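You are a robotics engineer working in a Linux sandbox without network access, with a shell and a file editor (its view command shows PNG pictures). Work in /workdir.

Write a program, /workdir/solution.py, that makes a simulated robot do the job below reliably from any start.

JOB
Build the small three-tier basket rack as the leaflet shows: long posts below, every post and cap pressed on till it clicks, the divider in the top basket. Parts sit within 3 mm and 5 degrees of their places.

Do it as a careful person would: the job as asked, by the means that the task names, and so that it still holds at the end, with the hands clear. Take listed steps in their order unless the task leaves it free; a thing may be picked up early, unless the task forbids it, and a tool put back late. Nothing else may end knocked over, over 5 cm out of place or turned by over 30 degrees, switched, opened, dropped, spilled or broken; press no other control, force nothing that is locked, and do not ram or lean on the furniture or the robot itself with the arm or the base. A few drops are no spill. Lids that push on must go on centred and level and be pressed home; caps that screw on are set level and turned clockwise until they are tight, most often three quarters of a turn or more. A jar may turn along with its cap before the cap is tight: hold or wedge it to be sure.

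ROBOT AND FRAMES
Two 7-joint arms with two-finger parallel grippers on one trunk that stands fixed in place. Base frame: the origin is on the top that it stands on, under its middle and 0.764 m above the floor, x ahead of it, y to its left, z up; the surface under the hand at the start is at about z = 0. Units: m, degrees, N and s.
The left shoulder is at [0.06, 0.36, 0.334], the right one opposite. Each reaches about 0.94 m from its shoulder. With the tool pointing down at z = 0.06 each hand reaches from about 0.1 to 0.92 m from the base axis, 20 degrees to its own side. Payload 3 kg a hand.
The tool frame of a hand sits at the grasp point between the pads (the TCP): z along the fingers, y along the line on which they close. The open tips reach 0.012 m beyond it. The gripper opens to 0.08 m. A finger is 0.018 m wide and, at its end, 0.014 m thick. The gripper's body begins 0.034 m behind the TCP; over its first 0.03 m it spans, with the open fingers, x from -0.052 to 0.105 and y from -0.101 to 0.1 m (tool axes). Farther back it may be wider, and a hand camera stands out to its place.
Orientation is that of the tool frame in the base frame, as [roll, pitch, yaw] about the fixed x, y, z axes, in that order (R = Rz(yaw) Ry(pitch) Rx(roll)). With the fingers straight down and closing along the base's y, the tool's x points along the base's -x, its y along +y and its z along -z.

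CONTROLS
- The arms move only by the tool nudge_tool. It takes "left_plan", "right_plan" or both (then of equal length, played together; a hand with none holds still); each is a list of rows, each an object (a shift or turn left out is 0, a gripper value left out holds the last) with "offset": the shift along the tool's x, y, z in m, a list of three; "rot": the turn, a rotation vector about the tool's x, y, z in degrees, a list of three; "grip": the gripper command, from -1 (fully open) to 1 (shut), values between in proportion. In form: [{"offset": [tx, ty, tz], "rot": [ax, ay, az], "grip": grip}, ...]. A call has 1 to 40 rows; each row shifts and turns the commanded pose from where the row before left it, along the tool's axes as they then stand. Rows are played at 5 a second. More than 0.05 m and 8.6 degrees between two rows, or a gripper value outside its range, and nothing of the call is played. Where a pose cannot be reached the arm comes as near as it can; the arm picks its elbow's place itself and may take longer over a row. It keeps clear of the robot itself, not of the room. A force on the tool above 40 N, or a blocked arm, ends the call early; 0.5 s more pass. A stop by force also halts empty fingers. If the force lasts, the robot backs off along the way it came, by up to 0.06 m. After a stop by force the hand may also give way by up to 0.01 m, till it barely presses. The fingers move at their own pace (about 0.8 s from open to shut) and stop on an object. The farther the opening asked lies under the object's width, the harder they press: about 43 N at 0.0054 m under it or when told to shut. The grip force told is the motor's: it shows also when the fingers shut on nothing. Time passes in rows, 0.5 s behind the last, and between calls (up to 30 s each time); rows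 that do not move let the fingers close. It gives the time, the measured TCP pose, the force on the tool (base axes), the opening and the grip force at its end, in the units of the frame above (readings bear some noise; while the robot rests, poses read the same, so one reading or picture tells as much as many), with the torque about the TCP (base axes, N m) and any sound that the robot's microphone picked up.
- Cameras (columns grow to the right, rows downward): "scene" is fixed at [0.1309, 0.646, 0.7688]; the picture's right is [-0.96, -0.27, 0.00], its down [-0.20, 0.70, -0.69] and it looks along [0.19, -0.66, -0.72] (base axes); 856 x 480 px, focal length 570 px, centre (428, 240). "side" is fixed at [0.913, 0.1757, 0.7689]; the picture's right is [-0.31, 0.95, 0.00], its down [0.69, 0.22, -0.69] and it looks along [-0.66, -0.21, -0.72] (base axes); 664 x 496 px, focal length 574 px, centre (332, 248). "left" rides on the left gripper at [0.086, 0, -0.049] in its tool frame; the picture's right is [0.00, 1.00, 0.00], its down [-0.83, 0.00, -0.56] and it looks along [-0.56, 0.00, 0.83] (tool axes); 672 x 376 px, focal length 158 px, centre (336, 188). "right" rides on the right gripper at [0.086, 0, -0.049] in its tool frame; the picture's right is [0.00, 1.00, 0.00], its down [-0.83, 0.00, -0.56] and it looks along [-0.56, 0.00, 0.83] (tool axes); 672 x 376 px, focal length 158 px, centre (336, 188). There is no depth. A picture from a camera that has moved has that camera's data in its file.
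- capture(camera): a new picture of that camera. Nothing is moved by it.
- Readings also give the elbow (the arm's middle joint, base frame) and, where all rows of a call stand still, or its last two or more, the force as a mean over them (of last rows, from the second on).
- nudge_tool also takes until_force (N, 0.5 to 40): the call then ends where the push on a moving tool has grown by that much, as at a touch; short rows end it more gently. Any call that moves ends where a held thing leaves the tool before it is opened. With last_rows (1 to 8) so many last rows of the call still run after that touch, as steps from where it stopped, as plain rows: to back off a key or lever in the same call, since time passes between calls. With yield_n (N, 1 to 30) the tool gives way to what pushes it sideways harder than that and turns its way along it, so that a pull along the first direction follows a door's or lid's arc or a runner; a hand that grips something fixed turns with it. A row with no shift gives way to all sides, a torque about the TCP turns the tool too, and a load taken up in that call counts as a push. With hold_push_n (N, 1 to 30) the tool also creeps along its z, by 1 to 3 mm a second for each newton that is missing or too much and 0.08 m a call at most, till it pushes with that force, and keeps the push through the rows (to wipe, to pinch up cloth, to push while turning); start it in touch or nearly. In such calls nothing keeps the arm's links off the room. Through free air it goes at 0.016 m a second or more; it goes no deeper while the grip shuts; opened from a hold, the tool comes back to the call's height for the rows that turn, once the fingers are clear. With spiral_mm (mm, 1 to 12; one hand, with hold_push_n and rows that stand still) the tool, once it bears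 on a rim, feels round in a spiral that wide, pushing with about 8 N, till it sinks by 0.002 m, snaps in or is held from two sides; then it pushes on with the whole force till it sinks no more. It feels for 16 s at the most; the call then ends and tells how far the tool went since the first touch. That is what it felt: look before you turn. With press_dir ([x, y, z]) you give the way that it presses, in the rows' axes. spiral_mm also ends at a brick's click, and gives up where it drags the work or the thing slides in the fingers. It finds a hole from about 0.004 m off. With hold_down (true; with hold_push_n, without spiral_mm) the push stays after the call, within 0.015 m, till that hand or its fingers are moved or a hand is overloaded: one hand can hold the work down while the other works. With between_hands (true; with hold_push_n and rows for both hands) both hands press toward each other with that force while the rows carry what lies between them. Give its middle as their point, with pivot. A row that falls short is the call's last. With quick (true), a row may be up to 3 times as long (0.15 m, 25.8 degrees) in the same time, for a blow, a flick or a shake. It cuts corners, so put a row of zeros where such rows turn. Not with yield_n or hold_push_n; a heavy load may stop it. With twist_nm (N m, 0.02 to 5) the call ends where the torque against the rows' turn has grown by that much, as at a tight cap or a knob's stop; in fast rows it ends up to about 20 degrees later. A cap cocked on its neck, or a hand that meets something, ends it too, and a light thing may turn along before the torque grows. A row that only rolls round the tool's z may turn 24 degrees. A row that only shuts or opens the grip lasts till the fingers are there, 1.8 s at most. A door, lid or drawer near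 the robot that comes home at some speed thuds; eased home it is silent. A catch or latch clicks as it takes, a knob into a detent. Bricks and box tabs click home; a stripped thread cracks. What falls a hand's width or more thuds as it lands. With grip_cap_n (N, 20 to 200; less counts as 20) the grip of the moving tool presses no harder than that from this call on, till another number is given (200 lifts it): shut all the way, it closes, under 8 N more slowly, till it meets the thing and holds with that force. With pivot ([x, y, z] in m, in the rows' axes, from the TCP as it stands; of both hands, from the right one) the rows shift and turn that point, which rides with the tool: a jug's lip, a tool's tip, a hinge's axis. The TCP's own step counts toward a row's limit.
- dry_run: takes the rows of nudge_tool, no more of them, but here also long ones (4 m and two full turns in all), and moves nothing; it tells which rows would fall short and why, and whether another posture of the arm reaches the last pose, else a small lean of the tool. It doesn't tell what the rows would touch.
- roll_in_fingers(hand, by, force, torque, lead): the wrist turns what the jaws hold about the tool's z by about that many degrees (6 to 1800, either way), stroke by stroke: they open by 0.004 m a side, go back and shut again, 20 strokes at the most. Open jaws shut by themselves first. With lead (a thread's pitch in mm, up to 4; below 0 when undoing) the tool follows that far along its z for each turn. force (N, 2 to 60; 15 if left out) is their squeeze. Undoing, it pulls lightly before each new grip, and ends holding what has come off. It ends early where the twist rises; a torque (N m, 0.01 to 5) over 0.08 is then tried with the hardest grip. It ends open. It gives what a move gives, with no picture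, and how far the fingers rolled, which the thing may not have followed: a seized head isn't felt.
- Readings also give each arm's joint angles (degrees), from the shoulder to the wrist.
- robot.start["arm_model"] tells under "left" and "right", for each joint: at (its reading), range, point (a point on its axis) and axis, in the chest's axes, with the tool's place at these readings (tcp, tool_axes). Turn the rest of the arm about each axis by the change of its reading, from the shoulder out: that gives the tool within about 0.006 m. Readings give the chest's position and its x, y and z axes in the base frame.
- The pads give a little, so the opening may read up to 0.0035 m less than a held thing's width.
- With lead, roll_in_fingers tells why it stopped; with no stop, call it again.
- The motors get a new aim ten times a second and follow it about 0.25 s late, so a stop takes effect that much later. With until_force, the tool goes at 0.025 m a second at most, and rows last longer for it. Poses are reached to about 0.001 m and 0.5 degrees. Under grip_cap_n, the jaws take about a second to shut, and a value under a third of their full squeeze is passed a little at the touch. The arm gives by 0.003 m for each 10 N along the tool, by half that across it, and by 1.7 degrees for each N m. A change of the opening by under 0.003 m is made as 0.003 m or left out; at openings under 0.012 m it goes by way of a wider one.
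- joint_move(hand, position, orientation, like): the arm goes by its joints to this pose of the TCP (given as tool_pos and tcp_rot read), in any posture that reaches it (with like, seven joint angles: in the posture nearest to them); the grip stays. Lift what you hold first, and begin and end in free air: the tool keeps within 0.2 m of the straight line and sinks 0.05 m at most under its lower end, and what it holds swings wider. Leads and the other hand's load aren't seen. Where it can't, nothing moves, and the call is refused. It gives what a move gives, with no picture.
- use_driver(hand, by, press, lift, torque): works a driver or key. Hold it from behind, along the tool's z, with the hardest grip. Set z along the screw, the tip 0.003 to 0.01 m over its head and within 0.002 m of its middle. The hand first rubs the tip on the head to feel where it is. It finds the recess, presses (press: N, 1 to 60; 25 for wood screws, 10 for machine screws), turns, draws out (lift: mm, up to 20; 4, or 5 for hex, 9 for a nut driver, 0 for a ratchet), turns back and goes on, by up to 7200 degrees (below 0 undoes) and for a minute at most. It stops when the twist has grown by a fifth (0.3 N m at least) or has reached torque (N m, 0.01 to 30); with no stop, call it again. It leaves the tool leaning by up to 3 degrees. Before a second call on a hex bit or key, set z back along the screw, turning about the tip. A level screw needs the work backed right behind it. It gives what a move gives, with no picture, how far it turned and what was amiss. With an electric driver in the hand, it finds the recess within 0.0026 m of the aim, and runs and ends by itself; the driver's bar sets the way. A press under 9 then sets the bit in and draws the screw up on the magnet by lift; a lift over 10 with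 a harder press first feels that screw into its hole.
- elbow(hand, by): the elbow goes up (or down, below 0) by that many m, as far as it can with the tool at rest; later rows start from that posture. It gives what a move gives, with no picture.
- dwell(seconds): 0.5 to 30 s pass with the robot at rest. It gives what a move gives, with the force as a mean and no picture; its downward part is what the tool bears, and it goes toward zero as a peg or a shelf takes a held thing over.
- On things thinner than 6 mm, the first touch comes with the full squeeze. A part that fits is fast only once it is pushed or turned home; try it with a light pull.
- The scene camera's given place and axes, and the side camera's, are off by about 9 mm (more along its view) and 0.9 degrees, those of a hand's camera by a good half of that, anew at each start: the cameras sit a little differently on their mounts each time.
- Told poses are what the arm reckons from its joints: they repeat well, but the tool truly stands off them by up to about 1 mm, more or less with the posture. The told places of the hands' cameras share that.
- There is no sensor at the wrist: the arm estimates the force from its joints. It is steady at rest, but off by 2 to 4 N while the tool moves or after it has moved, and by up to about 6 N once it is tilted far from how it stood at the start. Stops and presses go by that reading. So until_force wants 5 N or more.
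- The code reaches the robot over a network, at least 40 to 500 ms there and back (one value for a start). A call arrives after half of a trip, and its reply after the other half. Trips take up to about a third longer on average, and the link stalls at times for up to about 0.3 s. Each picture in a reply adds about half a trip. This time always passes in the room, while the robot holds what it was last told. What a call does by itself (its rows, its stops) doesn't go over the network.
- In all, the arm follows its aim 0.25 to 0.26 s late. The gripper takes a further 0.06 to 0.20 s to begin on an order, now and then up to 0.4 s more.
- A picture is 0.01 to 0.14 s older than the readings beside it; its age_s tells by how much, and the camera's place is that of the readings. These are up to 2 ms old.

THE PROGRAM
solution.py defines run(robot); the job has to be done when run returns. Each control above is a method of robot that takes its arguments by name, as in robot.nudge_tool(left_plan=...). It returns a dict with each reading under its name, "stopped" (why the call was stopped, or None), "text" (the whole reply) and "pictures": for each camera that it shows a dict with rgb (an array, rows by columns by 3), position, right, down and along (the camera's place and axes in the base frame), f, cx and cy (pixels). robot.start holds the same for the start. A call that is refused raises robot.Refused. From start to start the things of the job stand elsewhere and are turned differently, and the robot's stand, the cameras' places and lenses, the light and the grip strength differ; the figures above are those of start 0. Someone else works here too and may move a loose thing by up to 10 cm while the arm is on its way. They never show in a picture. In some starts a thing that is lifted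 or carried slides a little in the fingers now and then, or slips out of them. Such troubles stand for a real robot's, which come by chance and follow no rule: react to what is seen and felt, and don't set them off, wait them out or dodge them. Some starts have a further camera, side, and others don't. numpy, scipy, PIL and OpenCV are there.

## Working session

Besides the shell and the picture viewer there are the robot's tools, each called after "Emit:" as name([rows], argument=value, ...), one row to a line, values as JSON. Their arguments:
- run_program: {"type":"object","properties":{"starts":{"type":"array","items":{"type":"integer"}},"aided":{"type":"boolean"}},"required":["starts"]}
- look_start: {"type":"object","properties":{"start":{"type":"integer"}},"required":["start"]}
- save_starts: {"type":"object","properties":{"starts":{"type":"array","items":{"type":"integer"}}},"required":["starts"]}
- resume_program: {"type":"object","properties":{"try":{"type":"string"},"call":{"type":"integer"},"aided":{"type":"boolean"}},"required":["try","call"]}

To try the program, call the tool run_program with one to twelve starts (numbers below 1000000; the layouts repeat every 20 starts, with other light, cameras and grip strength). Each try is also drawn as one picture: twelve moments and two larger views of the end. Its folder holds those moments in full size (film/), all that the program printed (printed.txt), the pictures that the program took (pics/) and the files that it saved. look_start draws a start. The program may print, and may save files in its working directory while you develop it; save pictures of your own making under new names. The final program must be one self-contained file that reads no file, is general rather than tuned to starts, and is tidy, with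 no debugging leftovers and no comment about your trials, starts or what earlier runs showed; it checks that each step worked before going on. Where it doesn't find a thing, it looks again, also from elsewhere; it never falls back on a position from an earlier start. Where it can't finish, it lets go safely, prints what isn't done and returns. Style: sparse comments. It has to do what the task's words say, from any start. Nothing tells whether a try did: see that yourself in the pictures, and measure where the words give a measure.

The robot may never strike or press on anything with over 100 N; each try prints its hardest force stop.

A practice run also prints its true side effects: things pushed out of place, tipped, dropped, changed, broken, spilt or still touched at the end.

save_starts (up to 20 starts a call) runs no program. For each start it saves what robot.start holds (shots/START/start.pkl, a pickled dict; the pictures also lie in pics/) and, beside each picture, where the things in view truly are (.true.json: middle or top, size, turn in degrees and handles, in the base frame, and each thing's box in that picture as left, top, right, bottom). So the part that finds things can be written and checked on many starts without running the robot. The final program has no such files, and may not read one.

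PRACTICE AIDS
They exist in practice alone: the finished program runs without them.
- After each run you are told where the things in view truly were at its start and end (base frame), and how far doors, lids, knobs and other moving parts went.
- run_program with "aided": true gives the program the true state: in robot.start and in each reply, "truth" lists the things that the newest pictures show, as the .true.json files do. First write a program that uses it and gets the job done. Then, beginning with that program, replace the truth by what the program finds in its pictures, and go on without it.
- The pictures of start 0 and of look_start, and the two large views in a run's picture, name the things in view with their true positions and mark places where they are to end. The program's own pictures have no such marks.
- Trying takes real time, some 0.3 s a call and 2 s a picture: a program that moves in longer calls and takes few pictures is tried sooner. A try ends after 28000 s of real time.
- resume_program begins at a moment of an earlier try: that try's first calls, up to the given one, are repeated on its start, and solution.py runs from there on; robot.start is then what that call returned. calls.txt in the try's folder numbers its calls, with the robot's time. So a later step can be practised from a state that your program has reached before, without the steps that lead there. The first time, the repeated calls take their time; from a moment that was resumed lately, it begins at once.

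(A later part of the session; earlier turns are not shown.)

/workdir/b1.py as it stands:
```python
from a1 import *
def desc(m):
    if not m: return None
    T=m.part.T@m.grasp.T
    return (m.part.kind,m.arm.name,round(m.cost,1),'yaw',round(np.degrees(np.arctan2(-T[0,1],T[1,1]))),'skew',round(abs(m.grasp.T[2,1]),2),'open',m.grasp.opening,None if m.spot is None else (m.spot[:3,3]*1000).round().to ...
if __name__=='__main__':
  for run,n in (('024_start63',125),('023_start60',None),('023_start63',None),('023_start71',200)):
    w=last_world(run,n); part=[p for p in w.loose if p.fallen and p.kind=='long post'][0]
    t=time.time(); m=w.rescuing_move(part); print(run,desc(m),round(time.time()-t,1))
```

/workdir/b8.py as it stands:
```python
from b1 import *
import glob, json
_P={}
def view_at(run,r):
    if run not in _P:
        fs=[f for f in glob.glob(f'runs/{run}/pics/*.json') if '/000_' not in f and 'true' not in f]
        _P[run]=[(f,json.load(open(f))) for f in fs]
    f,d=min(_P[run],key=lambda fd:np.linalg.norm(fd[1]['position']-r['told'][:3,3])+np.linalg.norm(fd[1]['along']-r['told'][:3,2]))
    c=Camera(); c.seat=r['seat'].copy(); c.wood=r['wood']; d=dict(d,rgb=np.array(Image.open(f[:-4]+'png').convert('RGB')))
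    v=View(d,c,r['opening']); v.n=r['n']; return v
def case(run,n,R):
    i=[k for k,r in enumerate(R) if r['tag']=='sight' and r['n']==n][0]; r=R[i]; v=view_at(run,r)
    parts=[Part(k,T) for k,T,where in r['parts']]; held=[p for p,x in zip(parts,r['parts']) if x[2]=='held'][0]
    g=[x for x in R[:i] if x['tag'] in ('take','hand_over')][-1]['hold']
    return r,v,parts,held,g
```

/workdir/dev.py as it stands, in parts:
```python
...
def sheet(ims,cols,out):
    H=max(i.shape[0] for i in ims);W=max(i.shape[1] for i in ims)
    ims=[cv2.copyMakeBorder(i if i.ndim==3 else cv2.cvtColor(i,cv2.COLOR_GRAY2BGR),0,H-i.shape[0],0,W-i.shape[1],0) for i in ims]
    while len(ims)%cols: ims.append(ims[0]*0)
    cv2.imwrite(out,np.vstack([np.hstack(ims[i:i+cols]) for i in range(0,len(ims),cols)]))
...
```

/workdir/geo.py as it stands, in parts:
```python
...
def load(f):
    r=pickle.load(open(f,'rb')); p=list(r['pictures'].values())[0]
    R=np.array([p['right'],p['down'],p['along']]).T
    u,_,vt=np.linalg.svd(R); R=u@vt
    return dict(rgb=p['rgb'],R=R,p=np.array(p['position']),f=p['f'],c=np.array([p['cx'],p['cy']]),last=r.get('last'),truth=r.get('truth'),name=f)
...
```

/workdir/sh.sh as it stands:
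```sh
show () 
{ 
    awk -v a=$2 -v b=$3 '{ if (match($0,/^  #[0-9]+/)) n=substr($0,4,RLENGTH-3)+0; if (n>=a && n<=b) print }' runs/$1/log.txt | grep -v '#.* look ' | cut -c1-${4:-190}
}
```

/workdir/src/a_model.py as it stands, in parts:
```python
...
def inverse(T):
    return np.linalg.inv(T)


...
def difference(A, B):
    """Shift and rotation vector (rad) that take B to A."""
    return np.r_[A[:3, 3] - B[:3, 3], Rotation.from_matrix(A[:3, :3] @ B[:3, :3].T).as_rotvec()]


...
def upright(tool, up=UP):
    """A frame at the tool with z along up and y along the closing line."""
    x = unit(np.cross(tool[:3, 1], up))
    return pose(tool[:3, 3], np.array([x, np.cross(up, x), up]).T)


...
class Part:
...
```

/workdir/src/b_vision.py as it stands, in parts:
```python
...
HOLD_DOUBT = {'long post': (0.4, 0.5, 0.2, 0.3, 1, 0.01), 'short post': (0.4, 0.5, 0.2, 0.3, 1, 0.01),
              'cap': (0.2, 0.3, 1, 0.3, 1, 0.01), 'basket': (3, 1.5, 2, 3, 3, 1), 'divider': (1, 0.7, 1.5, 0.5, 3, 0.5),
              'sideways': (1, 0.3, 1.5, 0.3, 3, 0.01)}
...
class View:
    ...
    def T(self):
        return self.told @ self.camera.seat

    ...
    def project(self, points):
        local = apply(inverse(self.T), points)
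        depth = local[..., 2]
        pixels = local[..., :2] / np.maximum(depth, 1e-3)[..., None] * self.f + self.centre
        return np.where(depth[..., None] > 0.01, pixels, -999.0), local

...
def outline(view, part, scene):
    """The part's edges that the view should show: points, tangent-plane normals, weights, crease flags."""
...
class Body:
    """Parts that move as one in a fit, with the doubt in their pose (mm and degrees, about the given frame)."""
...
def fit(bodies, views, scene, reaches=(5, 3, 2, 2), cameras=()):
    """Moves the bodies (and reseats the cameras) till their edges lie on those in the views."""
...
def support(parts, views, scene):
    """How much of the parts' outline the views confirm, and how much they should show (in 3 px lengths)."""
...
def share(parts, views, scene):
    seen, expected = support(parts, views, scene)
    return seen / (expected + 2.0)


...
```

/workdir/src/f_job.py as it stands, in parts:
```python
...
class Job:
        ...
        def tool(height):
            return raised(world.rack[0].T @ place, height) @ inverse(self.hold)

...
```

```bash
cd /workdir && . ./sh.sh; show 028_start106 400 470 150 | grep -v "^  #\|sight"; echo ...; show 028_start106 640 720 150 | grep -v "^  #\|sight"; echo ...; show 028_start106 890 1160 150 | grep -v "^  #\|sight\|^update\|^survey\|^back"
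```

```text
update 
  rack [230.2 -45.9  59.1] 137.9 lean 0.2 share 0.20 views 3
  rack [206.1 -53.2  57.1] 119.0 lean 0.9 share 0.36 views 3
  rack [206.1 -53.2  57.1] -61.0 lean 0.9 share 0.36 views 3
  note lies [('basket', [321, -112, 240], 10)]
put_down 
let_go 
survey 
update 
  rack [227.7 -47.   59.7] 135.8 lean 0.3 share 0.14 views 3
  rack [216.4 -28.1  60. ] 118.7 lean 0.1 share 0.63 views 3
  rack [216.4 -28.1  60. ] -61.3 lean 0.0 share 0.63 views 3
  rack [442.8 603.9  60.6] 89.5 lean 0.2 share 0.10 views 3
  rack [442.8 604.   60.6] -90.6 lean 0.2 share 0.10 views 3
take basket [360.4 199.5  32.3] right cost 2.5 yaw 80 pitch 0 lean 0 open 38
TROUBLE in take: the fingers did not shut on the basket as they should
back_off 
survey 
update 
  rack [216.5 -27.8  60.4] 118.7 lean 0.1 share 0.74 views 3
find 
  parts [('basket', [411, -226, 32], 0), ('divider', [450, -40, 36], 0), ('short post', [259, -146, 50], 0), ('short post', [260, -197, 50], 0), ('cap
  note lies [('basket', [370, 223, 33], 0)]
take basket [370.2 222.9  32.6] right cost 3.1 yaw 80 pitch 0 lean 0 open 38
...
  rack [217.2 -27.4  60.7] 118.2 lean 0.2 share 0.67 views 1
let_go 
  rack [217.5 -27.8  59.9] 118.3 lean 0.3 share 0.71 views 1
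  mounted short post clicked True rack [217.5 -27.8  59.9] 118.3
take short post [ 258.7 -145.5   50.3] left cost 6.0 yaw 110 pitch -45 lean 0 open 32
TROUBLE in take: the short post is no longer where it was
back_off 
survey 
update 
  rack [216.2 -28.7  59.8] 118.2 lean 0.2 share 0.68 views 3
find 
  parts [('basket', [410, -225, 32], 0), ('divider', [450, -40, 35], 0), ('cap', [479, 120, 21], 0), ('cap', [440, 120, 21], 0), ('cap', [459, 80, 20]
  note lies [('short post', [276, -189, 17], 90)]
shift short post [224.1  74.  190.8] right cost 0.3 yaw 118 pitch -0 lean 0 open 32 spot [223.9 164.  149.8] lean 0
survey 
update 
  rack [213.7  63.   60.5] 118.2 lean 0.1 share 0.68 views 3
  note lies [('short post', [275, -191, 17], 90)]
take short post [ 274.9 -190.7   17.4] left cost 2.7 yaw -73 pitch 15 lean 90 open 32 spot [ 261.6 -151.9   17.4] lean 90
...
  rack [222.1  57.6  59.5] 114.8 lean 1.1 share 0.41 views 1
  mounted short post clicked True rack [222.1  57.6  59.5] 114.8
take basket [ 411.8 -227.8   31.6] left cost 4.6 yaw 91 pitch 0 lean 0 open 38
mount 
  rack [220.5  55.   61.5] 113.8 lean 1.0 share 0.49 views 1
let_go 
  rack [223.1  56.6  59. ] 114.3 lean 1.5 share 0.36 views 3
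TROUBLE in mount: the basket does not sit in its place
  rack [222.9  57.3  59.5] 114.1 lean 0.7 share 0.21 views 3
  rack [458.8 504.   60. ] 5.7 lean 0.1 share 0.12 views 3
  rack [459.  504.4  59.9] -174.3 lean 0.1 share 0.12 views 3
  rack [198.7   9.   61.6] 25.5 lean 0.5 share 0.22 views 3
  rack [198.7   9.1  61.6] -154.5 lean 0.4 share 0.22 views 3
  rack [223.3  57.1  60.8] 114.4 lean 1.6 share 0.31 views 17
  rack [206.   16.6  59. ] 23.2 lean 1.3 share 0.25 views 17
  rack [206.1  16.6  59. ] -156.8 lean 1.3 share 0.25 views 17
find 
  note adopt basket apart 10.0 [-8.2 -0.2 -0.1 10.  -1.8]
  parts [('divider', [450, -40, 37], 0), ('cap', [479, 121, 21], 0), ('cap', [440, 121, 21], 0), ('cap', [459, 80, 21], 0), ('cap', [513, 177, 21], 0)
  rack [223.2  57.1  60.3] 114.4 lean 2.0 share 0.45 views 17
  note lies [('basket', [213, 58, 198], 5)]
take basket [212.7  58.  197.9] right cost -1.8 yaw 114 pitch 3 lean 5 open 38
mount 
  rack [219.   54.7  58.3] 114.8 lean 0.2 share 0.18 views 1
TROUBLE in mount: the rack is no longer where it was
  rack [220.3  55.6  59.2] 113.8 lean 2.1 share 0.40 views 3
  rack [221.6  56.3  59.6] 113.4 lean 3.3 share 0.53 views 3
  rack [221.6  56.2  59.6] -66.6 lean 3.2 share 0.52 views 3
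  note lies [('basket', [322, -4, 282], 10)]
put_down 
let_go 
  rack [221.7  57.   61.3] 113.8 lean 1.4 share 0.51 views 3
  rack [480.9 102.2  60.2] 8.6 lean 0.3 share 0.08 views 3
  rack [481.  102.1  60.2] -171.4 lean 0.2 share 0.08 views 3
take basket [ 380.7 -159.9   32.1] right cost 3.1 yaw 70 pitch 0 lean 0 open 38
mount 
  rack [219.1  52.6  60.3] 114.9 lean 0.1 share 0.23 views 1
TROUBLE in mount: the rack is no longer where it was
  rack [219.4  56.   58.3] 112.2 lean 1.1 share 0.45 views 3
  rack [219.6  56.2  58.4] 112.0 lean 1.3 share 0.48 views 3
  rack [219.6  56.2  58.4] -68.0 lean 1.3 share 0.48 views 3
  note lies [('basket', [363, 8, 283], 11)]
mount 
  rack [218.8  52.6  60.3] 114.7 lean 0.1 share 0.26 views 1
TROUBLE in mount: the rack is no longer where it was
  rack [219.9  56.3  58.4] 112.1 lean 1.2 share 0.47 views 3
  rack [220.   56.4  58.5] 112.1 lean 1.4 share 0.48 views 3
  rack [220.   56.3  58.4] -68.0 lean 1.4 share 0.48 views 3
  note lies [('basket', [364, 9, 283], 11)]
put_down 
let_go 
  rack [221.8  57.4  61.3] 113.0 lean 1.4 share 0.51 views 3
  rack [476.1  90.7  60.3] 0.5 lean 0.0 share 0.06 views 3
  rack [476.1  90.6  60.3] -179.6 lean 0.0 share 0.06 views 3
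take basket [ 379.8 -159.6   32.2] left cost 3.1 yaw -180 pitch -0 lean 0 open 38
```

```bash
cd /workdir && . ./sh.sh; show 028_start106 758 895 150 | grep -v "sight\|^update\|^survey\|^back" | awk '!/^  #/ || /heard|stopped|F\[[^]]*[0-9][0-9]\./' | cut -c1-130; echo ...;  show 028_start106 1154 1510 150 | grep "^  rack\|^take\|TROUB" | head -40
```

```text
take short post [440.  -78.6  50.1] left cost 4.5 yaw -100 pitch 20 lean 0 open 32
mount 
  rack [214.3  62.3  60.4] 118.3 lean 0.3 share 0.80 views 1
  rack [214.   62.7  60.5] 118.2 lean 0.1 share 0.77 views 1
  rack [214.   62.6  60.8] 118.2 lean 0.1 share 0.76 views 1
TROUBLE in mount: the short post meets nothing to go onto
  rack [219.2  61.9  59. ] 117.7 lean 1.2 share 0.37 views 3
  rack [222.2  59.9  60.5] 116.9 lean 0.3 share 0.72 views 3
  rack [222.1  59.9  60.5] -63.1 lean 0.2 share 0.67 views 3
  rack [433.4 434.8  60.1] 95.7 lean 0.1 share 0.11 views 3
  rack [434.  435.6  60.1] -83.8 lean 0.1 share 0.11 views 3
  note lies [('short post', [311, 115, 248], 20)]
put_down 
  #820 t1230 l12 [439.4 220.4  62.1] F[-0.8  1.2  0.6] w14.8 u5  stopped in row 7 (left hand): the force on the tool changed by as
let_go 
  rack [221.9  60.4  60.6] 116.8 lean 0.2 share 0.65 views 3
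take short post [439.9 220.5  50.3] right cost 4.7 yaw 100 pitch 30 lean 0 open 32
mount 
  rack [220.2  60.7  60.7] 116.8 lean 0.1 share 0.77 views 1
  rack [220.4  60.7  60.8] 116.8 lean 0.4 share 0.79 views 1
  rack [221.1  60.5  60.7] 116.1 lean 0.6 share 0.80 views 1
  #883 t1316 r1 [131.7 114.4 197.4] F[-5.   0.7 14.6] w14.8   
  #884 t1317 r1 [131.5 114.4 197.2] F[-4.8 -0.7 17.2] w14.8   
  #885 t1318 r1 [131.7 114.3 197.2] F[-5.9  0.1 19.7] w14.8   
  #886 t1318 r1 [130.8 114.  196.7] F[-6.5  1.2 22. ] w14.8   
  #887 t1319 r1 [131.1 114.6 196.2] F[-8.3  1.3 22.7] w14.8   heard: snap
let_go 
  rack [222.1  57.6  59.5] 114.8 lean 1.1 share 0.41 views 1
  mounted short post clicked True rack [222.1  57.6  59.5] 114.8
take basket [ 411.8 -227.8   31.6] left cost 4.6 yaw 91 pitch 0 lean 0 open 38
...
  rack [221.8  57.4  61.3] 113.0 lean 1.4 share 0.51 views 3
  rack [476.1  90.7  60.3] 0.5 lean 0.0 share 0.06 views 3
  rack [476.1  90.6  60.3] -179.6 lean 0.0 share 0.06 views 3
take basket [ 379.8 -159.6   32.2] left cost 3.1 yaw -180 pitch -0 lean 0 open 38
  rack [217.4  56.7  63.2] 114.2 lean 0.9 share 0.55 views 1
  rack [222.8  54.1  60.6] 116.2 lean 0.4 share 0.41 views 1
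  rack [227.5  56.7  59.8] 113.2 lean 0.3 share 0.84 views 1
  rack [226.2  54.7  60.7] 113.7 lean 0.1 share 0.72 views 3
take cap [438.8 121.2  21.3] left cost 3.7 yaw -30 pitch 20 lean 0 open 27
  rack [225.8  54.6  60.4] 113.7 lean 0.1 share 0.75 views 1
  rack [225.8  54.9  60.6] 113.6 lean 0.1 share 0.75 views 1
  rack [226.1  54.6  60.5] 113.5 lean 0.0 share 0.76 views 1
take cap [458.3  77.4  21.4] left cost 4.0 yaw 20 pitch 10 lean 0 open 27
  rack [226.   55.5  60.4] 113.4 lean 0.2 share 0.70 views 1
TROUBLE in mount: the left hand met something
  rack [226.4  55.1  60.8] 113.4 lean 0.0 share 0.75 views 3
  rack [226.2  55.5  60.3] 113.3 lean 0.1 share 0.67 views 1
TROUBLE in mount: the left hand met something
  rack [226.1  54.9  60.5] 113.5 lean 0.2 share 0.73 views 3
  rack [225.9  54.8  60. ] 113.5 lean 0.1 share 0.68 views 3
take cap [ 358.3 -176.1   20.3] left cost 3.9 yaw 120 pitch -10 lean 0 open 27
  rack [226.8  54.9  60.6] 113.3 lean 0.1 share 0.67 views 1
  rack [226.5  54.9  60.6] 113.2 lean 0.1 share 0.67 views 1
  rack [226.9  55.2  60.2] 113.5 lean 0.1 share 0.72 views 1
take cap [478.6 118.9  21.1] left cost 4.2 yaw -170 pitch 20 lean 0 open 27
  rack [226.9  55.7  60.7] 113.6 lean 0.2 share 0.64 views 1
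  rack [227.   55.6  60.8] 113.6 lean 0.1 share 0.69 views 1
  rack [226.8  55.7  60.5] 113.6 lean 0.2 share 0.68 views 1
take cap [513.1 176.   20.9] left cost 5.7 yaw -160 pitch 30 lean 0 open 27
  rack [225.8  54.9  60.9] 113.2 lean 0.0 share 0.67 views 1
  rack [226.4  54.9  60.8] 113.2 lean 0.1 share 0.75 views 1
  rack [229.7  53.2  60.6] 112.4 lean 0.2 share 0.68 views 1
take divider [450.1 -41.3  36.9] left cost 3.4 yaw -0 pitch 15 lean 0 open 16
  rack [229.8  52.3  60.6] 112.5 lean 0.2 share 0.68 views 1
  rack [229.9  52.7  60.8] 112.4 lean 0.1 share 0.78 views 1
  rack [230.1  52.3  60.7] 112.5 lean 0.2 share 0.72 views 3
```

```bash
cd /workdir && . ./sh.sh; show 028_start106 1276 1287 170; echo; show 028_start106 1304 1310 170; echo 103; grep -B12 "TROUBLE" runs/028_start103/log.txt | grep -v " look " | cut -c1-170; echo 99;  grep -B9 "TROUBLE in take" runs/028_start99/log.txt | grep -v " look " | cut -c1-170; echo 97; show 028_start97 315 340 170
```

```text
  #1276 t1926 l1 [458.3  78.3  26.6] F[-1.5 -0.1  1.9] w26.6   
  #1277 t1927 l1 [458.3  78.3  26.5] F[-1.5 -0.2  2. ] w17.5   
  #1278 t1928 l3 [457.7  78.8  56.9] F[-1.2  0.7  0.9] w17.5   
mount 
  #1279 t1930 l8 [459.1  78.8 294.3] F[-2.5  1.7  0.5] w17.5   
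  #1280 t1933 l9 [209.5 -47.9 294.3] F[-1.5  0.6  2. ] w17.1  [ 38 -15  28 138  16  63  40] 
  #1281 t1934 ljoint_move [209.4 -47.9 293.9] F[-2.4  0.7  1.2] w17.1  [ 53 -14  14 138  12  62  44] 
  #1282 t1935 l2 [210.  -47.2 265. ] F[-2.1  1.   2.3] w17.1   
  sight hold change [ 0.2  0.2 -1.8 -0.  -0.1 -0. ]
  rack [226.   55.5  60.4] 113.4 lean 0.2 share 0.70 views 1
  #1284 t1936 l1 [209.2 -46.4 256.5] F[-1.9  1.5  3.3] w17.1   
  #1285 t1937 l1 [209.3 -48.5 252.8] F[-2.1  0.8  8.8] w17.1   
  #1286 t1938 l1 [209.7 -48.1 252.7] F[-2.8 -0.9 14.9] w17.1   
TROUBLE in mount: the left hand met something
back_off 
  #1287 t1939 l4 [209.6 -46.3 287.2] F[-2.1  0.7  1. ] w17.1   
survey 

  #1304 t1967 ljoint_move [210.2 -46.5 265.6] F[-1.3  0.8  1.4] w17.1  [ 50 -14  17 144  17  53  69] 
  #1305 t1968 l2 [209.5 -47.3 265.3] F[-1.3  0.8  1.5] w17.1   
  sight hold change [ 0.3 -0.  -2.3  0.  -0.2  0. ]
  rack [226.2  55.5  60.3] 113.3 lean 0.1 share 0.67 views 1
  #1307 t1969 l1 [209.6 -46.3 257.2] F[-2.  -0.5  1.4] w17.1   
  #1308 t1970 l1 [209.1 -47.3 252.7] F[-1.5  0.5  6.4] w17.1   
  #1309 t1971 l1 [210.  -47.6 252.6] F[-2.9 -0.1 10.9] w17.1   
TROUBLE in mount: the left hand met something
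back_off 
  #1310 t1972 l4 [209.  -46.6 287.5] F[-1.3  0.1  0.9] w17.1   
survey 
103
  #561 t834 l1 [252.8 108.4 215.5] F[-0.2  0.6  1.9] w14.9   
  #562 t835 l1 [254.7 107.9 215.8] F[-1.4 -0.1  3.3] w14.9   
  #563 t836 l1 [254.5 108.3 215.6] F[-1.2 -0.4  2.2] w14.9   
  #564 t837 l14 [254.7 108.6 215.4] F[-1.1 -0.4  2.6] w14.9 u6  stopped in row 5 (left hand): the force on the tool changed by as much as was asked; the commanded pose no
  #565 t839 l5 [254.2 108.8 235.3] F[ 0.4 -1.3  0.8] w14.9   
  #566 t840 l2 [253.3 108.4 228.3] F[-0.1 -1.5  1.1] w14.9   
  sight hold change [ 0.3  0.   0.1 -0.1  0.2 -0.1]
  rack [307.   19.3  60.2] 88.9 lean 0.2 share 0.81 views 1
  #568 t841 l1 [255.2 107.5 221.6] F[-0.5 -1.   1. ] w14.9   
  #569 t842 l1 [255.9 107.3 217.2] F[-0.3  0.1  4.5] w14.9   
  #570 t843 l1 [254.9 106.5 217. ] F[-0.7  2.2 10.9] w14.9   
TROUBLE in mount: the left hand met something
99
  #275 t452 r1 [257.4 327.4 136.8] F[-1.3  1.  -0.5] w31.8   right hand out of reach, approached as far as the arm can: row 1 (row 1: the arm would meet the other arm; sh
  #276 t452 r1 [257.4 327.4 136.7] F[-1.4  0.9 -0.7] w31.8   right hand out of reach, approached as far as the arm can: row 1 (row 1: the arm would meet the other arm; sh
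  #277 t453 r1 [257.6 328.3 135.6] F[-1.3  0.6 -0.6] w31.8   right hand out of reach, approached as far as the arm can: row 1 (row 1: the arm would meet the other arm; sh
  #278 t454 r1 [257.6 328.4 135.8] F[-1.3  0.6 -0.6] w31.8   right hand out of reach, approached as far as the arm can: row 1 (row 1: the arm would meet the other arm; sh
  #279 t455 r1 [257.6 328.4 135.8] F[-1.2  0.6 -0.4] w31.8   right hand out of reach, approached as far as the arm can: row 1 (row 1: the arm would meet the other arm; sh
  #280 t456 r1 [257.6 328.4 135.8] F[-1.3  0.6 -0.4] w31.8   right hand out of reach, approached as far as the arm can: row 1 (row 1: the arm would meet the other arm; sh
  #281 t456 r1 [257.6 328.4 135.8] F[-1.3  0.7 -0.6] w31.8   right hand out of reach, approached as far as the arm can: row 1 (row 1: the arm would meet the other arm; sh
  #282 t460 r14 [255.  327.3  97.2] F[-0.5  0.7  0.3] w31.9 u9  stopped in row 13 (right hand): the force on the tool changed by as much as was asked; the commanded pose 
  #283 t463 r29 [254.9 327.9  76.9] F[ 0.1  0.5 -0.1] w31.9 u6  stopped in row 13 (right hand): the force on the tool changed by as much as was asked; the commanded pose 
TROUBLE in take: the fingers met something at the long post
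97
  #315 t523 l3 [251.6  19.  198.8] F[ 0.7  0.2 -1.3] w0.0   
  rack [305.9 -69.3  60.9] 89.3 lean 0.3 share 0.80 views 1
take basket [408.5 174.9  33. ] right cost 3.0 yaw -91 pitch -0 lean 0 open 38
  #317 t525 l2 [251.7  18.9 198.8] F[ 0.8  0.2 -1.4] w0.0   
  #318 t528 l8 [303.  229.9 304.4] F[ 1.  -1.2 -0.5] w0.0   
  #319 t530 l7 [346.7 409.9 395.6] F[ 1.4 -1.3  0. ] w0.0   
  #320 t531 ljoint_move [346.7 409.6 395.3] F[ 0.  -0.1 -0.1] w0.0  [ -8 -50  -2 152  -1  78 -10] 
  #321 t533 l8 [399.7 620.1 500.5] F[ 0.3 -0.7 -0.4] w0.0   
  #322 t535 ljoint_move [400.1 620.  500.9] F[ 0.  -1.   0.4] w0.0  [ -3 -27 -26 118 -12  87   4] 
  #323 t538 r12 [355.2  30.8 195. ] F[-1.4  0.2  2.1] w38.1  [  41    4   14  136   -8   45 -139] 
  #324 t541 r11 [350.9 200.5 192.2] F[-1.1  0.8  2.2] w38.1  [  44   24   22  111  -27   45 -187] 
  #325 t543 r5 [351.2 200.5  81.1] F[-1.2  0.3  2.6] w38.1   
  #327 t544 r1 [350.9 200.6  73.4] F[-1.4  1.8  2.4] w38.1   
  #328 t546 r9 [351.1 200.3  39.7] F[-1.7  2.6  1.2] w38.1 u9  
  #329 t548 r1 [351.  200.3  39.8] F[-1.8  2.7  1.2] w2.8   
  #330 t549 r3 [351.  199.9  69.7] F[-0.3  2.6  0.2] w2.8   
mount 
  #331 t551 r6 [351.6 200.5 227.5] F[-1.5  0.1  1. ] w2.8   
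  #332 t554 r13 [319.   63.4 239. ] F[-0.8 -0.4 -0.4] w2.8  [  43    3   17  128   -7   59 -111] 
  #333 t558 r12 [289.3 -61.8 250.1] F[-0.2  1.4 -0.2] w2.8  [ 38 -20  11 151  14  57 -50] 
  sight hold change [ 0.  -0.  -0.3 -0.8  0.  -0.1]
  rack [305.5 -68.5  61.1] 89.5 lean 0.0 share 0.91 views 1
  #335 t560 r4 [364.4 -94.8 205.9] F[-0.8  1.3 -0.2] w2.8   
  #336 t562 r8 [364.7 -95.1 175.4] F[-0.7  1.2 -0.2] w2.8 u9  
  sight hold change [ 2.2 -1.3  7.3 -5.6 30.5  2.1]
  #338 t564 r4 [364.2 -90.8 172.9] F[-0.7 -2.5  9.4] w3.9   
TROUBLE in mount: the right hand met something
back_off 
  #339 t566 r4 [362.8 -91.  210.9] F[-1.4  2.2  0. ] w2.8   
survey 
  #340 t567 r2 [361.9 -91.6 234.1] F[-1.4  1.  -0.5] w2.8   
```

```bash
cd /workdir && cat > c7.py <<'E'
from b8 import *
def draw(v,parts,scene,scale=2):
    im=cv2.resize(v.rgb.astype(np.uint8),None,fx=scale,fy=scale,interpolation=cv2.INTER_CUBIC)
    for p,c in parts:
        for q in v.project(outline(v,p,scene)[0])[0]: cv2.circle(im,tuple(((q+0.5)*scale).astype(int).tolist()),1,c,-1)
    return im[...,::-1].copy()
if __name__=='__main__':
    run='028_start97'; R=load(run); ims=[]
    for n in (334,337):
        r,v,parts,held,g=case(run,n,R); G=Part('basket',v.tool@g)
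        s1=share([held],[v],parts); T=held.T; held.T=G.T; s0=share([held],[v],parts)
        for _ in range(2): fit([Body([held],HOLD_DOUBT['basket'],upright(v.tool,held.T[:3,2]))],[v],parts,(8,5,3,2))
        print(n,s1,s0,share([held],[v],parts),support([held],[v],parts)); F=Part('basket',held.T); held.T=T
        ims.append(draw(v,[(G,(0,255,0)),(held,(0,0,255))],[]))
    sheet(ims,1,'v/c1.png')
E
python3 c7.py 0
```

```text
334 0.9003595942159216 0.44452045636914006 0.9003595942159265 (np.float64(82.44197897850951), np.float64(89.56561390374662))
337 0.7072626064567181 0.30005150019091426 0.263694691370237 (np.float64(22.963325624921374), np.float64(85.08300309572795))
```

View /workdir/v/c1.png

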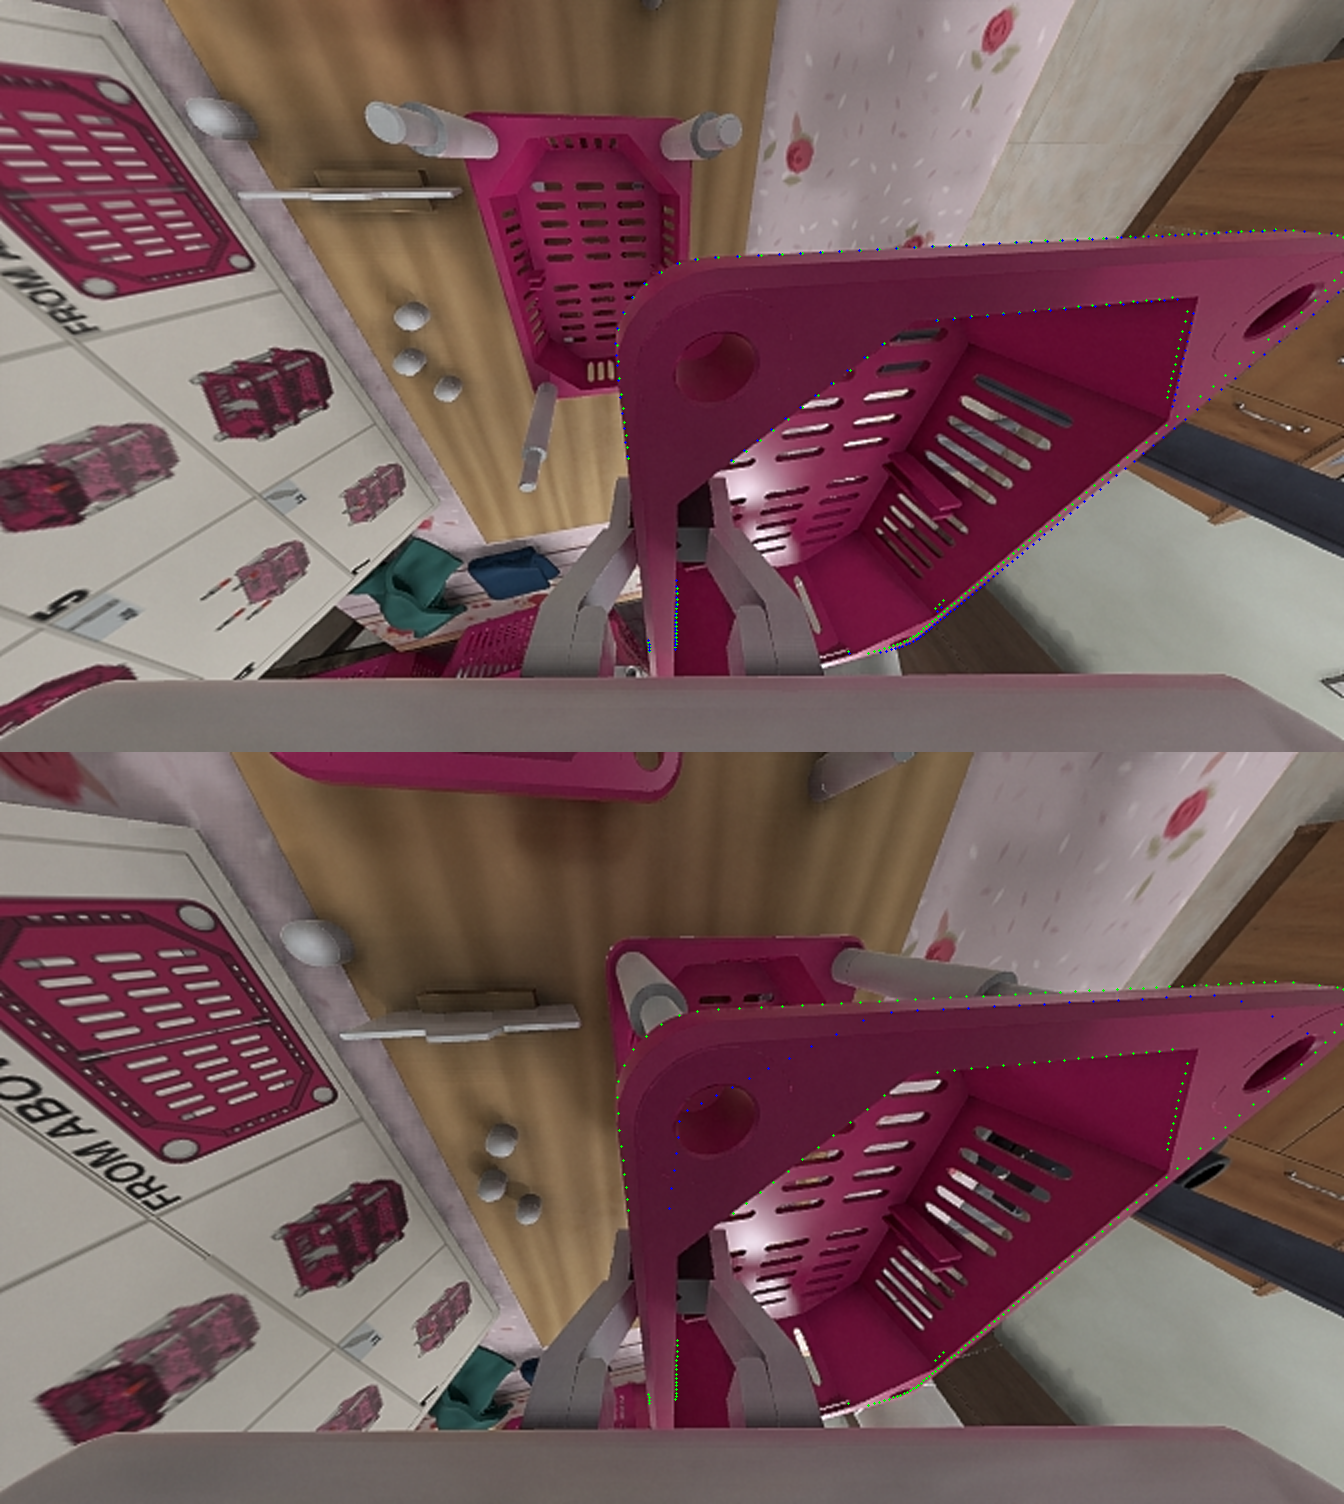

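```bash
cd /workdir && cat > c8.py <<'E'
from c7 import *
S=[]
for s in range(96,108):
    run=f'028_start{s}'; R=load(run); last=None
    for i,r in enumerate(R):
        if r['tag'] in('take','hand_over'): last=r['hold']
        if r['tag']=='sight' and any(p[0]=='basket' and p[2]=='held' for p in r['parts']):
            r,v,parts,held,g=case(run,r['n'],R); S.append((run,r['n'],v,parts,held,g,last)); last=r['hold']
pickle.dump(S,open('v/basket_set.pkl','wb')); print(len(S))
E
python3 c8.py 0; cat > c9.py <<'E'
from c7 import *
S=pickle.load(open('v/basket_set.pkl','rb'))
def run_(reaches_list,start):
    out=[]; prev=None
    for run,n,v,parts,held,g,last in S:
        if prev is None or prev[0] is not None and not np.allclose(prev[0],g): prev=(g,g)
        held.T=v.tool@(prev[1] if start=='prev' else g)
        for reaches in reaches_list: fit([Body([held],HOLD_DOUBT['basket'],upright(v.tool,held.T[:3,2]))],[v],parts,reaches)
        h=inverse(v.tool)@held.T; d=difference(h,g); seen,exp=support([held],[v],parts); prev=(g,h)
        out.append((run[9:],n,np.r_[d[:3]*1000,np.degrees(d[3:])],seen/(exp+2),exp))
    return out
for name,rl,st in (('now',[(8,5,3,2)]*2,'g'),('prev',[(8,5,3,2)]*2,'prev'),('g 5',[(5,3,2),(3,2)],'g'),('prev 5',[(5,3,2),(3,2)],'prev'),('prev 3',[(3,2,2)],'prev')):
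    o=run_(rl,st); sh=np.array([x[3] for x in o]); D=np.array([x[2] for x in o])
    print(name,'share',np.percentile(sh,[5,10,25,50]).round(2),'rms',np.sqrt((D**2).mean(0)).round(1),'low',[(x[0],x[1],round(x[3],2)) for x in o if x[3]<0.5])
E
python3 c9.py 0 | sed 's/np.float64//g'
```

```text
106
now share [0.16 0.22 0.5  0.64] rms [0.8 0.7 1.3 0.9 1.  0.8] low [('96', 646, (0.49)), ('97', 337, (0.26)), ('97', 347, (0.21)), ('97', 352, (0.24)), ('97', 358, (0.22)), ('97', 362, (0.23)), ('97', 375, (0.24)), ('97', 383, (0.26)), ('97', 389, (0.27)), ('97', 394, (0.2)), ('97', 398, (0.23)), ('97', 465, (0.39)), ('97', 475, (0.41)), ('98', 653, (0.49)), ('102', 325, (0.26)), ('104', 629, (0.47)), ('106', 370, (0.12)), ('106', 376, (0.2)), ('106', 379, (0.13)), ('106', 383, (0.16)), ('106', 385, (0.14)), ('106', 392, (0.16)), ('106', 397, (0.12)), ('106', 403, (0.18)), ('106', 408, (0.05)), ('106', 476, (0.49)), ('106', 1127, (0.46))]
prev share [0.17 0.21 0.49 0.61] rms [2.1 0.7 1.1 1.  1.3 1.4] low [('96', 646, (0.49)), ('97', 337, (0.26)), ('97', 347, (0.14)), ('97', 352, (0.23)), ('97', 358, (0.23)), ('97', 362, (0.21)), ('97', 375, (0.21)), ('97', 383, (0.24)), ('97', 389, (0.27)), ('97', 394, (0.17)), ('97', 398, (0.24)), ('97', 465, (0.39)), ('97', 475, (0.41)), ('98', 645, (0.38)), ('102', 325, (0.25)), ('104', 629, (0.47)), ('106', 370, (0.12)), ('106', 376, (0.16)), ('106', 379, (0.14)), ('106', 383, (0.16)), ('106', 385, (0.17)), ('106', 392, (0.22)), ('106', 397, (0.18)), ('106', 403, (0.22)), ('106', 408, (0.04)), ('106', 476, (0.49)), ('106', 1112, (0.47)), ('106', 1127, (0.49))]
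g 5 share [0.08 0.11 0.54 0.68] rms [0.9 0.6 1.  0.7 0.5 0.6] low [('97', 347, (0.17)), ('97', 352, (0.14)), ('97', 358, (0.09)), ('97', 362, (0.15)), ('97', 375, (0.08)), ('97', 383, (0.17)), ('97', 389, (0.14)), ('97', 394, (0.08)), ('97', 398, (0.23)), ('97', 465, (0.39)), ('97', 475, (0.4)), ('102', 318, (0.44)), ('102', 325, (0.19)), ('104', 629, (0.47)), ('106', 370, (0.05)), ('106', 376, (0.07)), ('106', 379, (0.11)), ('106', 383, (0.1)), ('106', 385, (0.06)), ('106', 392, (0.08)), ('106', 397, (0.12)), ('106', 403, (0.08)), ('106', 408, (0.03)), ('106', 929, (0.45))]
prev 5 share [0.16 0.2  0.57 0.66] rms [1.2 0.5 1.  0.9 1.  0.9] low [('97', 347, (0.16)), ('97', 352, (0.23)), ('97', 358, (0.22)), ('97', 362, (0.19)), ('97', 375, (0.24)), ('97', 383, (0.26)), ('97', 389, (0.27)), ('97', 394, (0.18)), ('97', 398, (0.23)), ('97', 465, (0.39)), ('97', 475, (0.4)), ('102', 325, (0.43)), ('104', 629, (0.47)), ('106', 370, (0.05)), ('106', 376, (0.16)), ('106', 379, (0.15)), ('106', 383, (0.16)), ('106', 385, (0.16)), ('106', 392, (0.21)), ('106', 397, (0.15)), ('106', 403, (0.19)), ('106', 408, (0.04))]
prev 3 share [0.08 0.15 0.54 0.68] rms [0.7 0.9 1.1 0.5 0.7 0.8] low [('97', 347, (0.11)), ('97', 352, (0.14)), ('97', 358, (0.22)), ('97', 362, (0.22)), ('97', 375, (0.21)), ('97', 383, (0.23)), ('97', 389, (0.28)), ('97', 394, (0.17)), ('97', 398, (0.23)), ('100', 613, (0.14)), ('100', 616, (0.29)), ('101', 634, (0.48)), ('101', 637, (0.49)), ('102', 315, (0.42)), ('102', 318, (0.23)), ('104', 629, (0.48)), ('106', 370, (0.06)), ('106', 376, (0.08)), ('106', 379, (0.08)), ('106', 383, (0.08)), ('106', 385, (0.06)), ('106', 392, (0.07)), ('106', 397, (0.11)), ('106', 403, (0.16)), ('106', 408, (0.05))]
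```

```bash
cd /workdir && ls && wc -l src/*.py && diff -rq src src_bak_ctx11; cat mk.sh; cat ed.py
```

```text
__pycache__
a1.py
a2.py
a3.py
a4.py
a5.py
b1.py
b10.py
b11.py
b12.py
b13.py
b14.py
b15.py
b16.py
b17.py
b18.py
b19.py
b2.py
b3.py
b4.py
b5.py
b6.py
b7.py
b8.py
b9.py
base.py
c1.py
c2.py
c3.py
c4.py
c5.py
c6.py
c7.py
c8.py
c9.py
cfg.py
chk.py
dev.py
dm.py
e1.py
e2.py
e3.py
e4.py
e5.py
ed.py
exp.py
fa.py
fb.py
geo.py
inj.py
inj2.py
k0.npy
lg.py
lim.py
mk.sh
mont.py
nd.py
p1.py
p2.py
p3.py
p_edit1.py
p_edit2.py
p_edit3.py
p_edit4.py
p_edit5.py
pics
q1.py
q2.py
q3.py
q4.py
res.py
res2.py
runs
sh.sh
sh_.py
shots
sl.py
snaps.py
snaps2.py
solution.py
src
src_bak_ctx10
src_bak_ctx11
src_bak_ctx5
src_bak_ctx6
src_bak_ctx7
src_bak_ctx8
src_bak_ctx9
start0
state.txt
summ.py
sv.py
t1.py
t2.py
t3.py
t4.py
t4b.py
t5.py
t6.py
t7.py
t8.py
tail.py
u1.py
u10.py
u11.py
u12.py
u13.py
u14.py
u15.py
u16.py
u2.py
u3.py
u4.py
u5.py
u6.py
u7.py
u8.py
u9.py
v
w1.py
w2.py
w3.py
wr.py
x0.npy
x1.py
x2.py
x3.py
x4.py
x5.py
x6.py
x7.py
x8.py
y1.py
y2.py
y3.py
y4.py
y5.py
y6.py
y7.py
z1.py
z2.py
z2a.txt
z2b.txt
z3.py
z4.py
z5.py
z6.py
z7.py
z8.py
   219 src/a_model.py
   242 src/b_vision.py
   286 src/c_find.py
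   225 src/d_arm.py
   567 src/e_plan.py
   611 src/f_job.py
  2150 total
#!/bin/sh
cd /workdir; cat src/*.py tail.py $@ > solution.py; python3 -m py_compile solution.py && echo built
def sub(f,a,b):
    s=open(f).read(); assert s.count(a)==1,(f,a,s.count(a)); open(f,'w').write(s.replace(a,b))
def between(f,a,b,new):
    s=open(f).read(); assert s.count(a)==1,(f,a,s.count(a)); i=s.index(a); j=s.index(b,i+1) if b else len(s)
    open(f,'w').write(s[:i]+new+s[j:])
```

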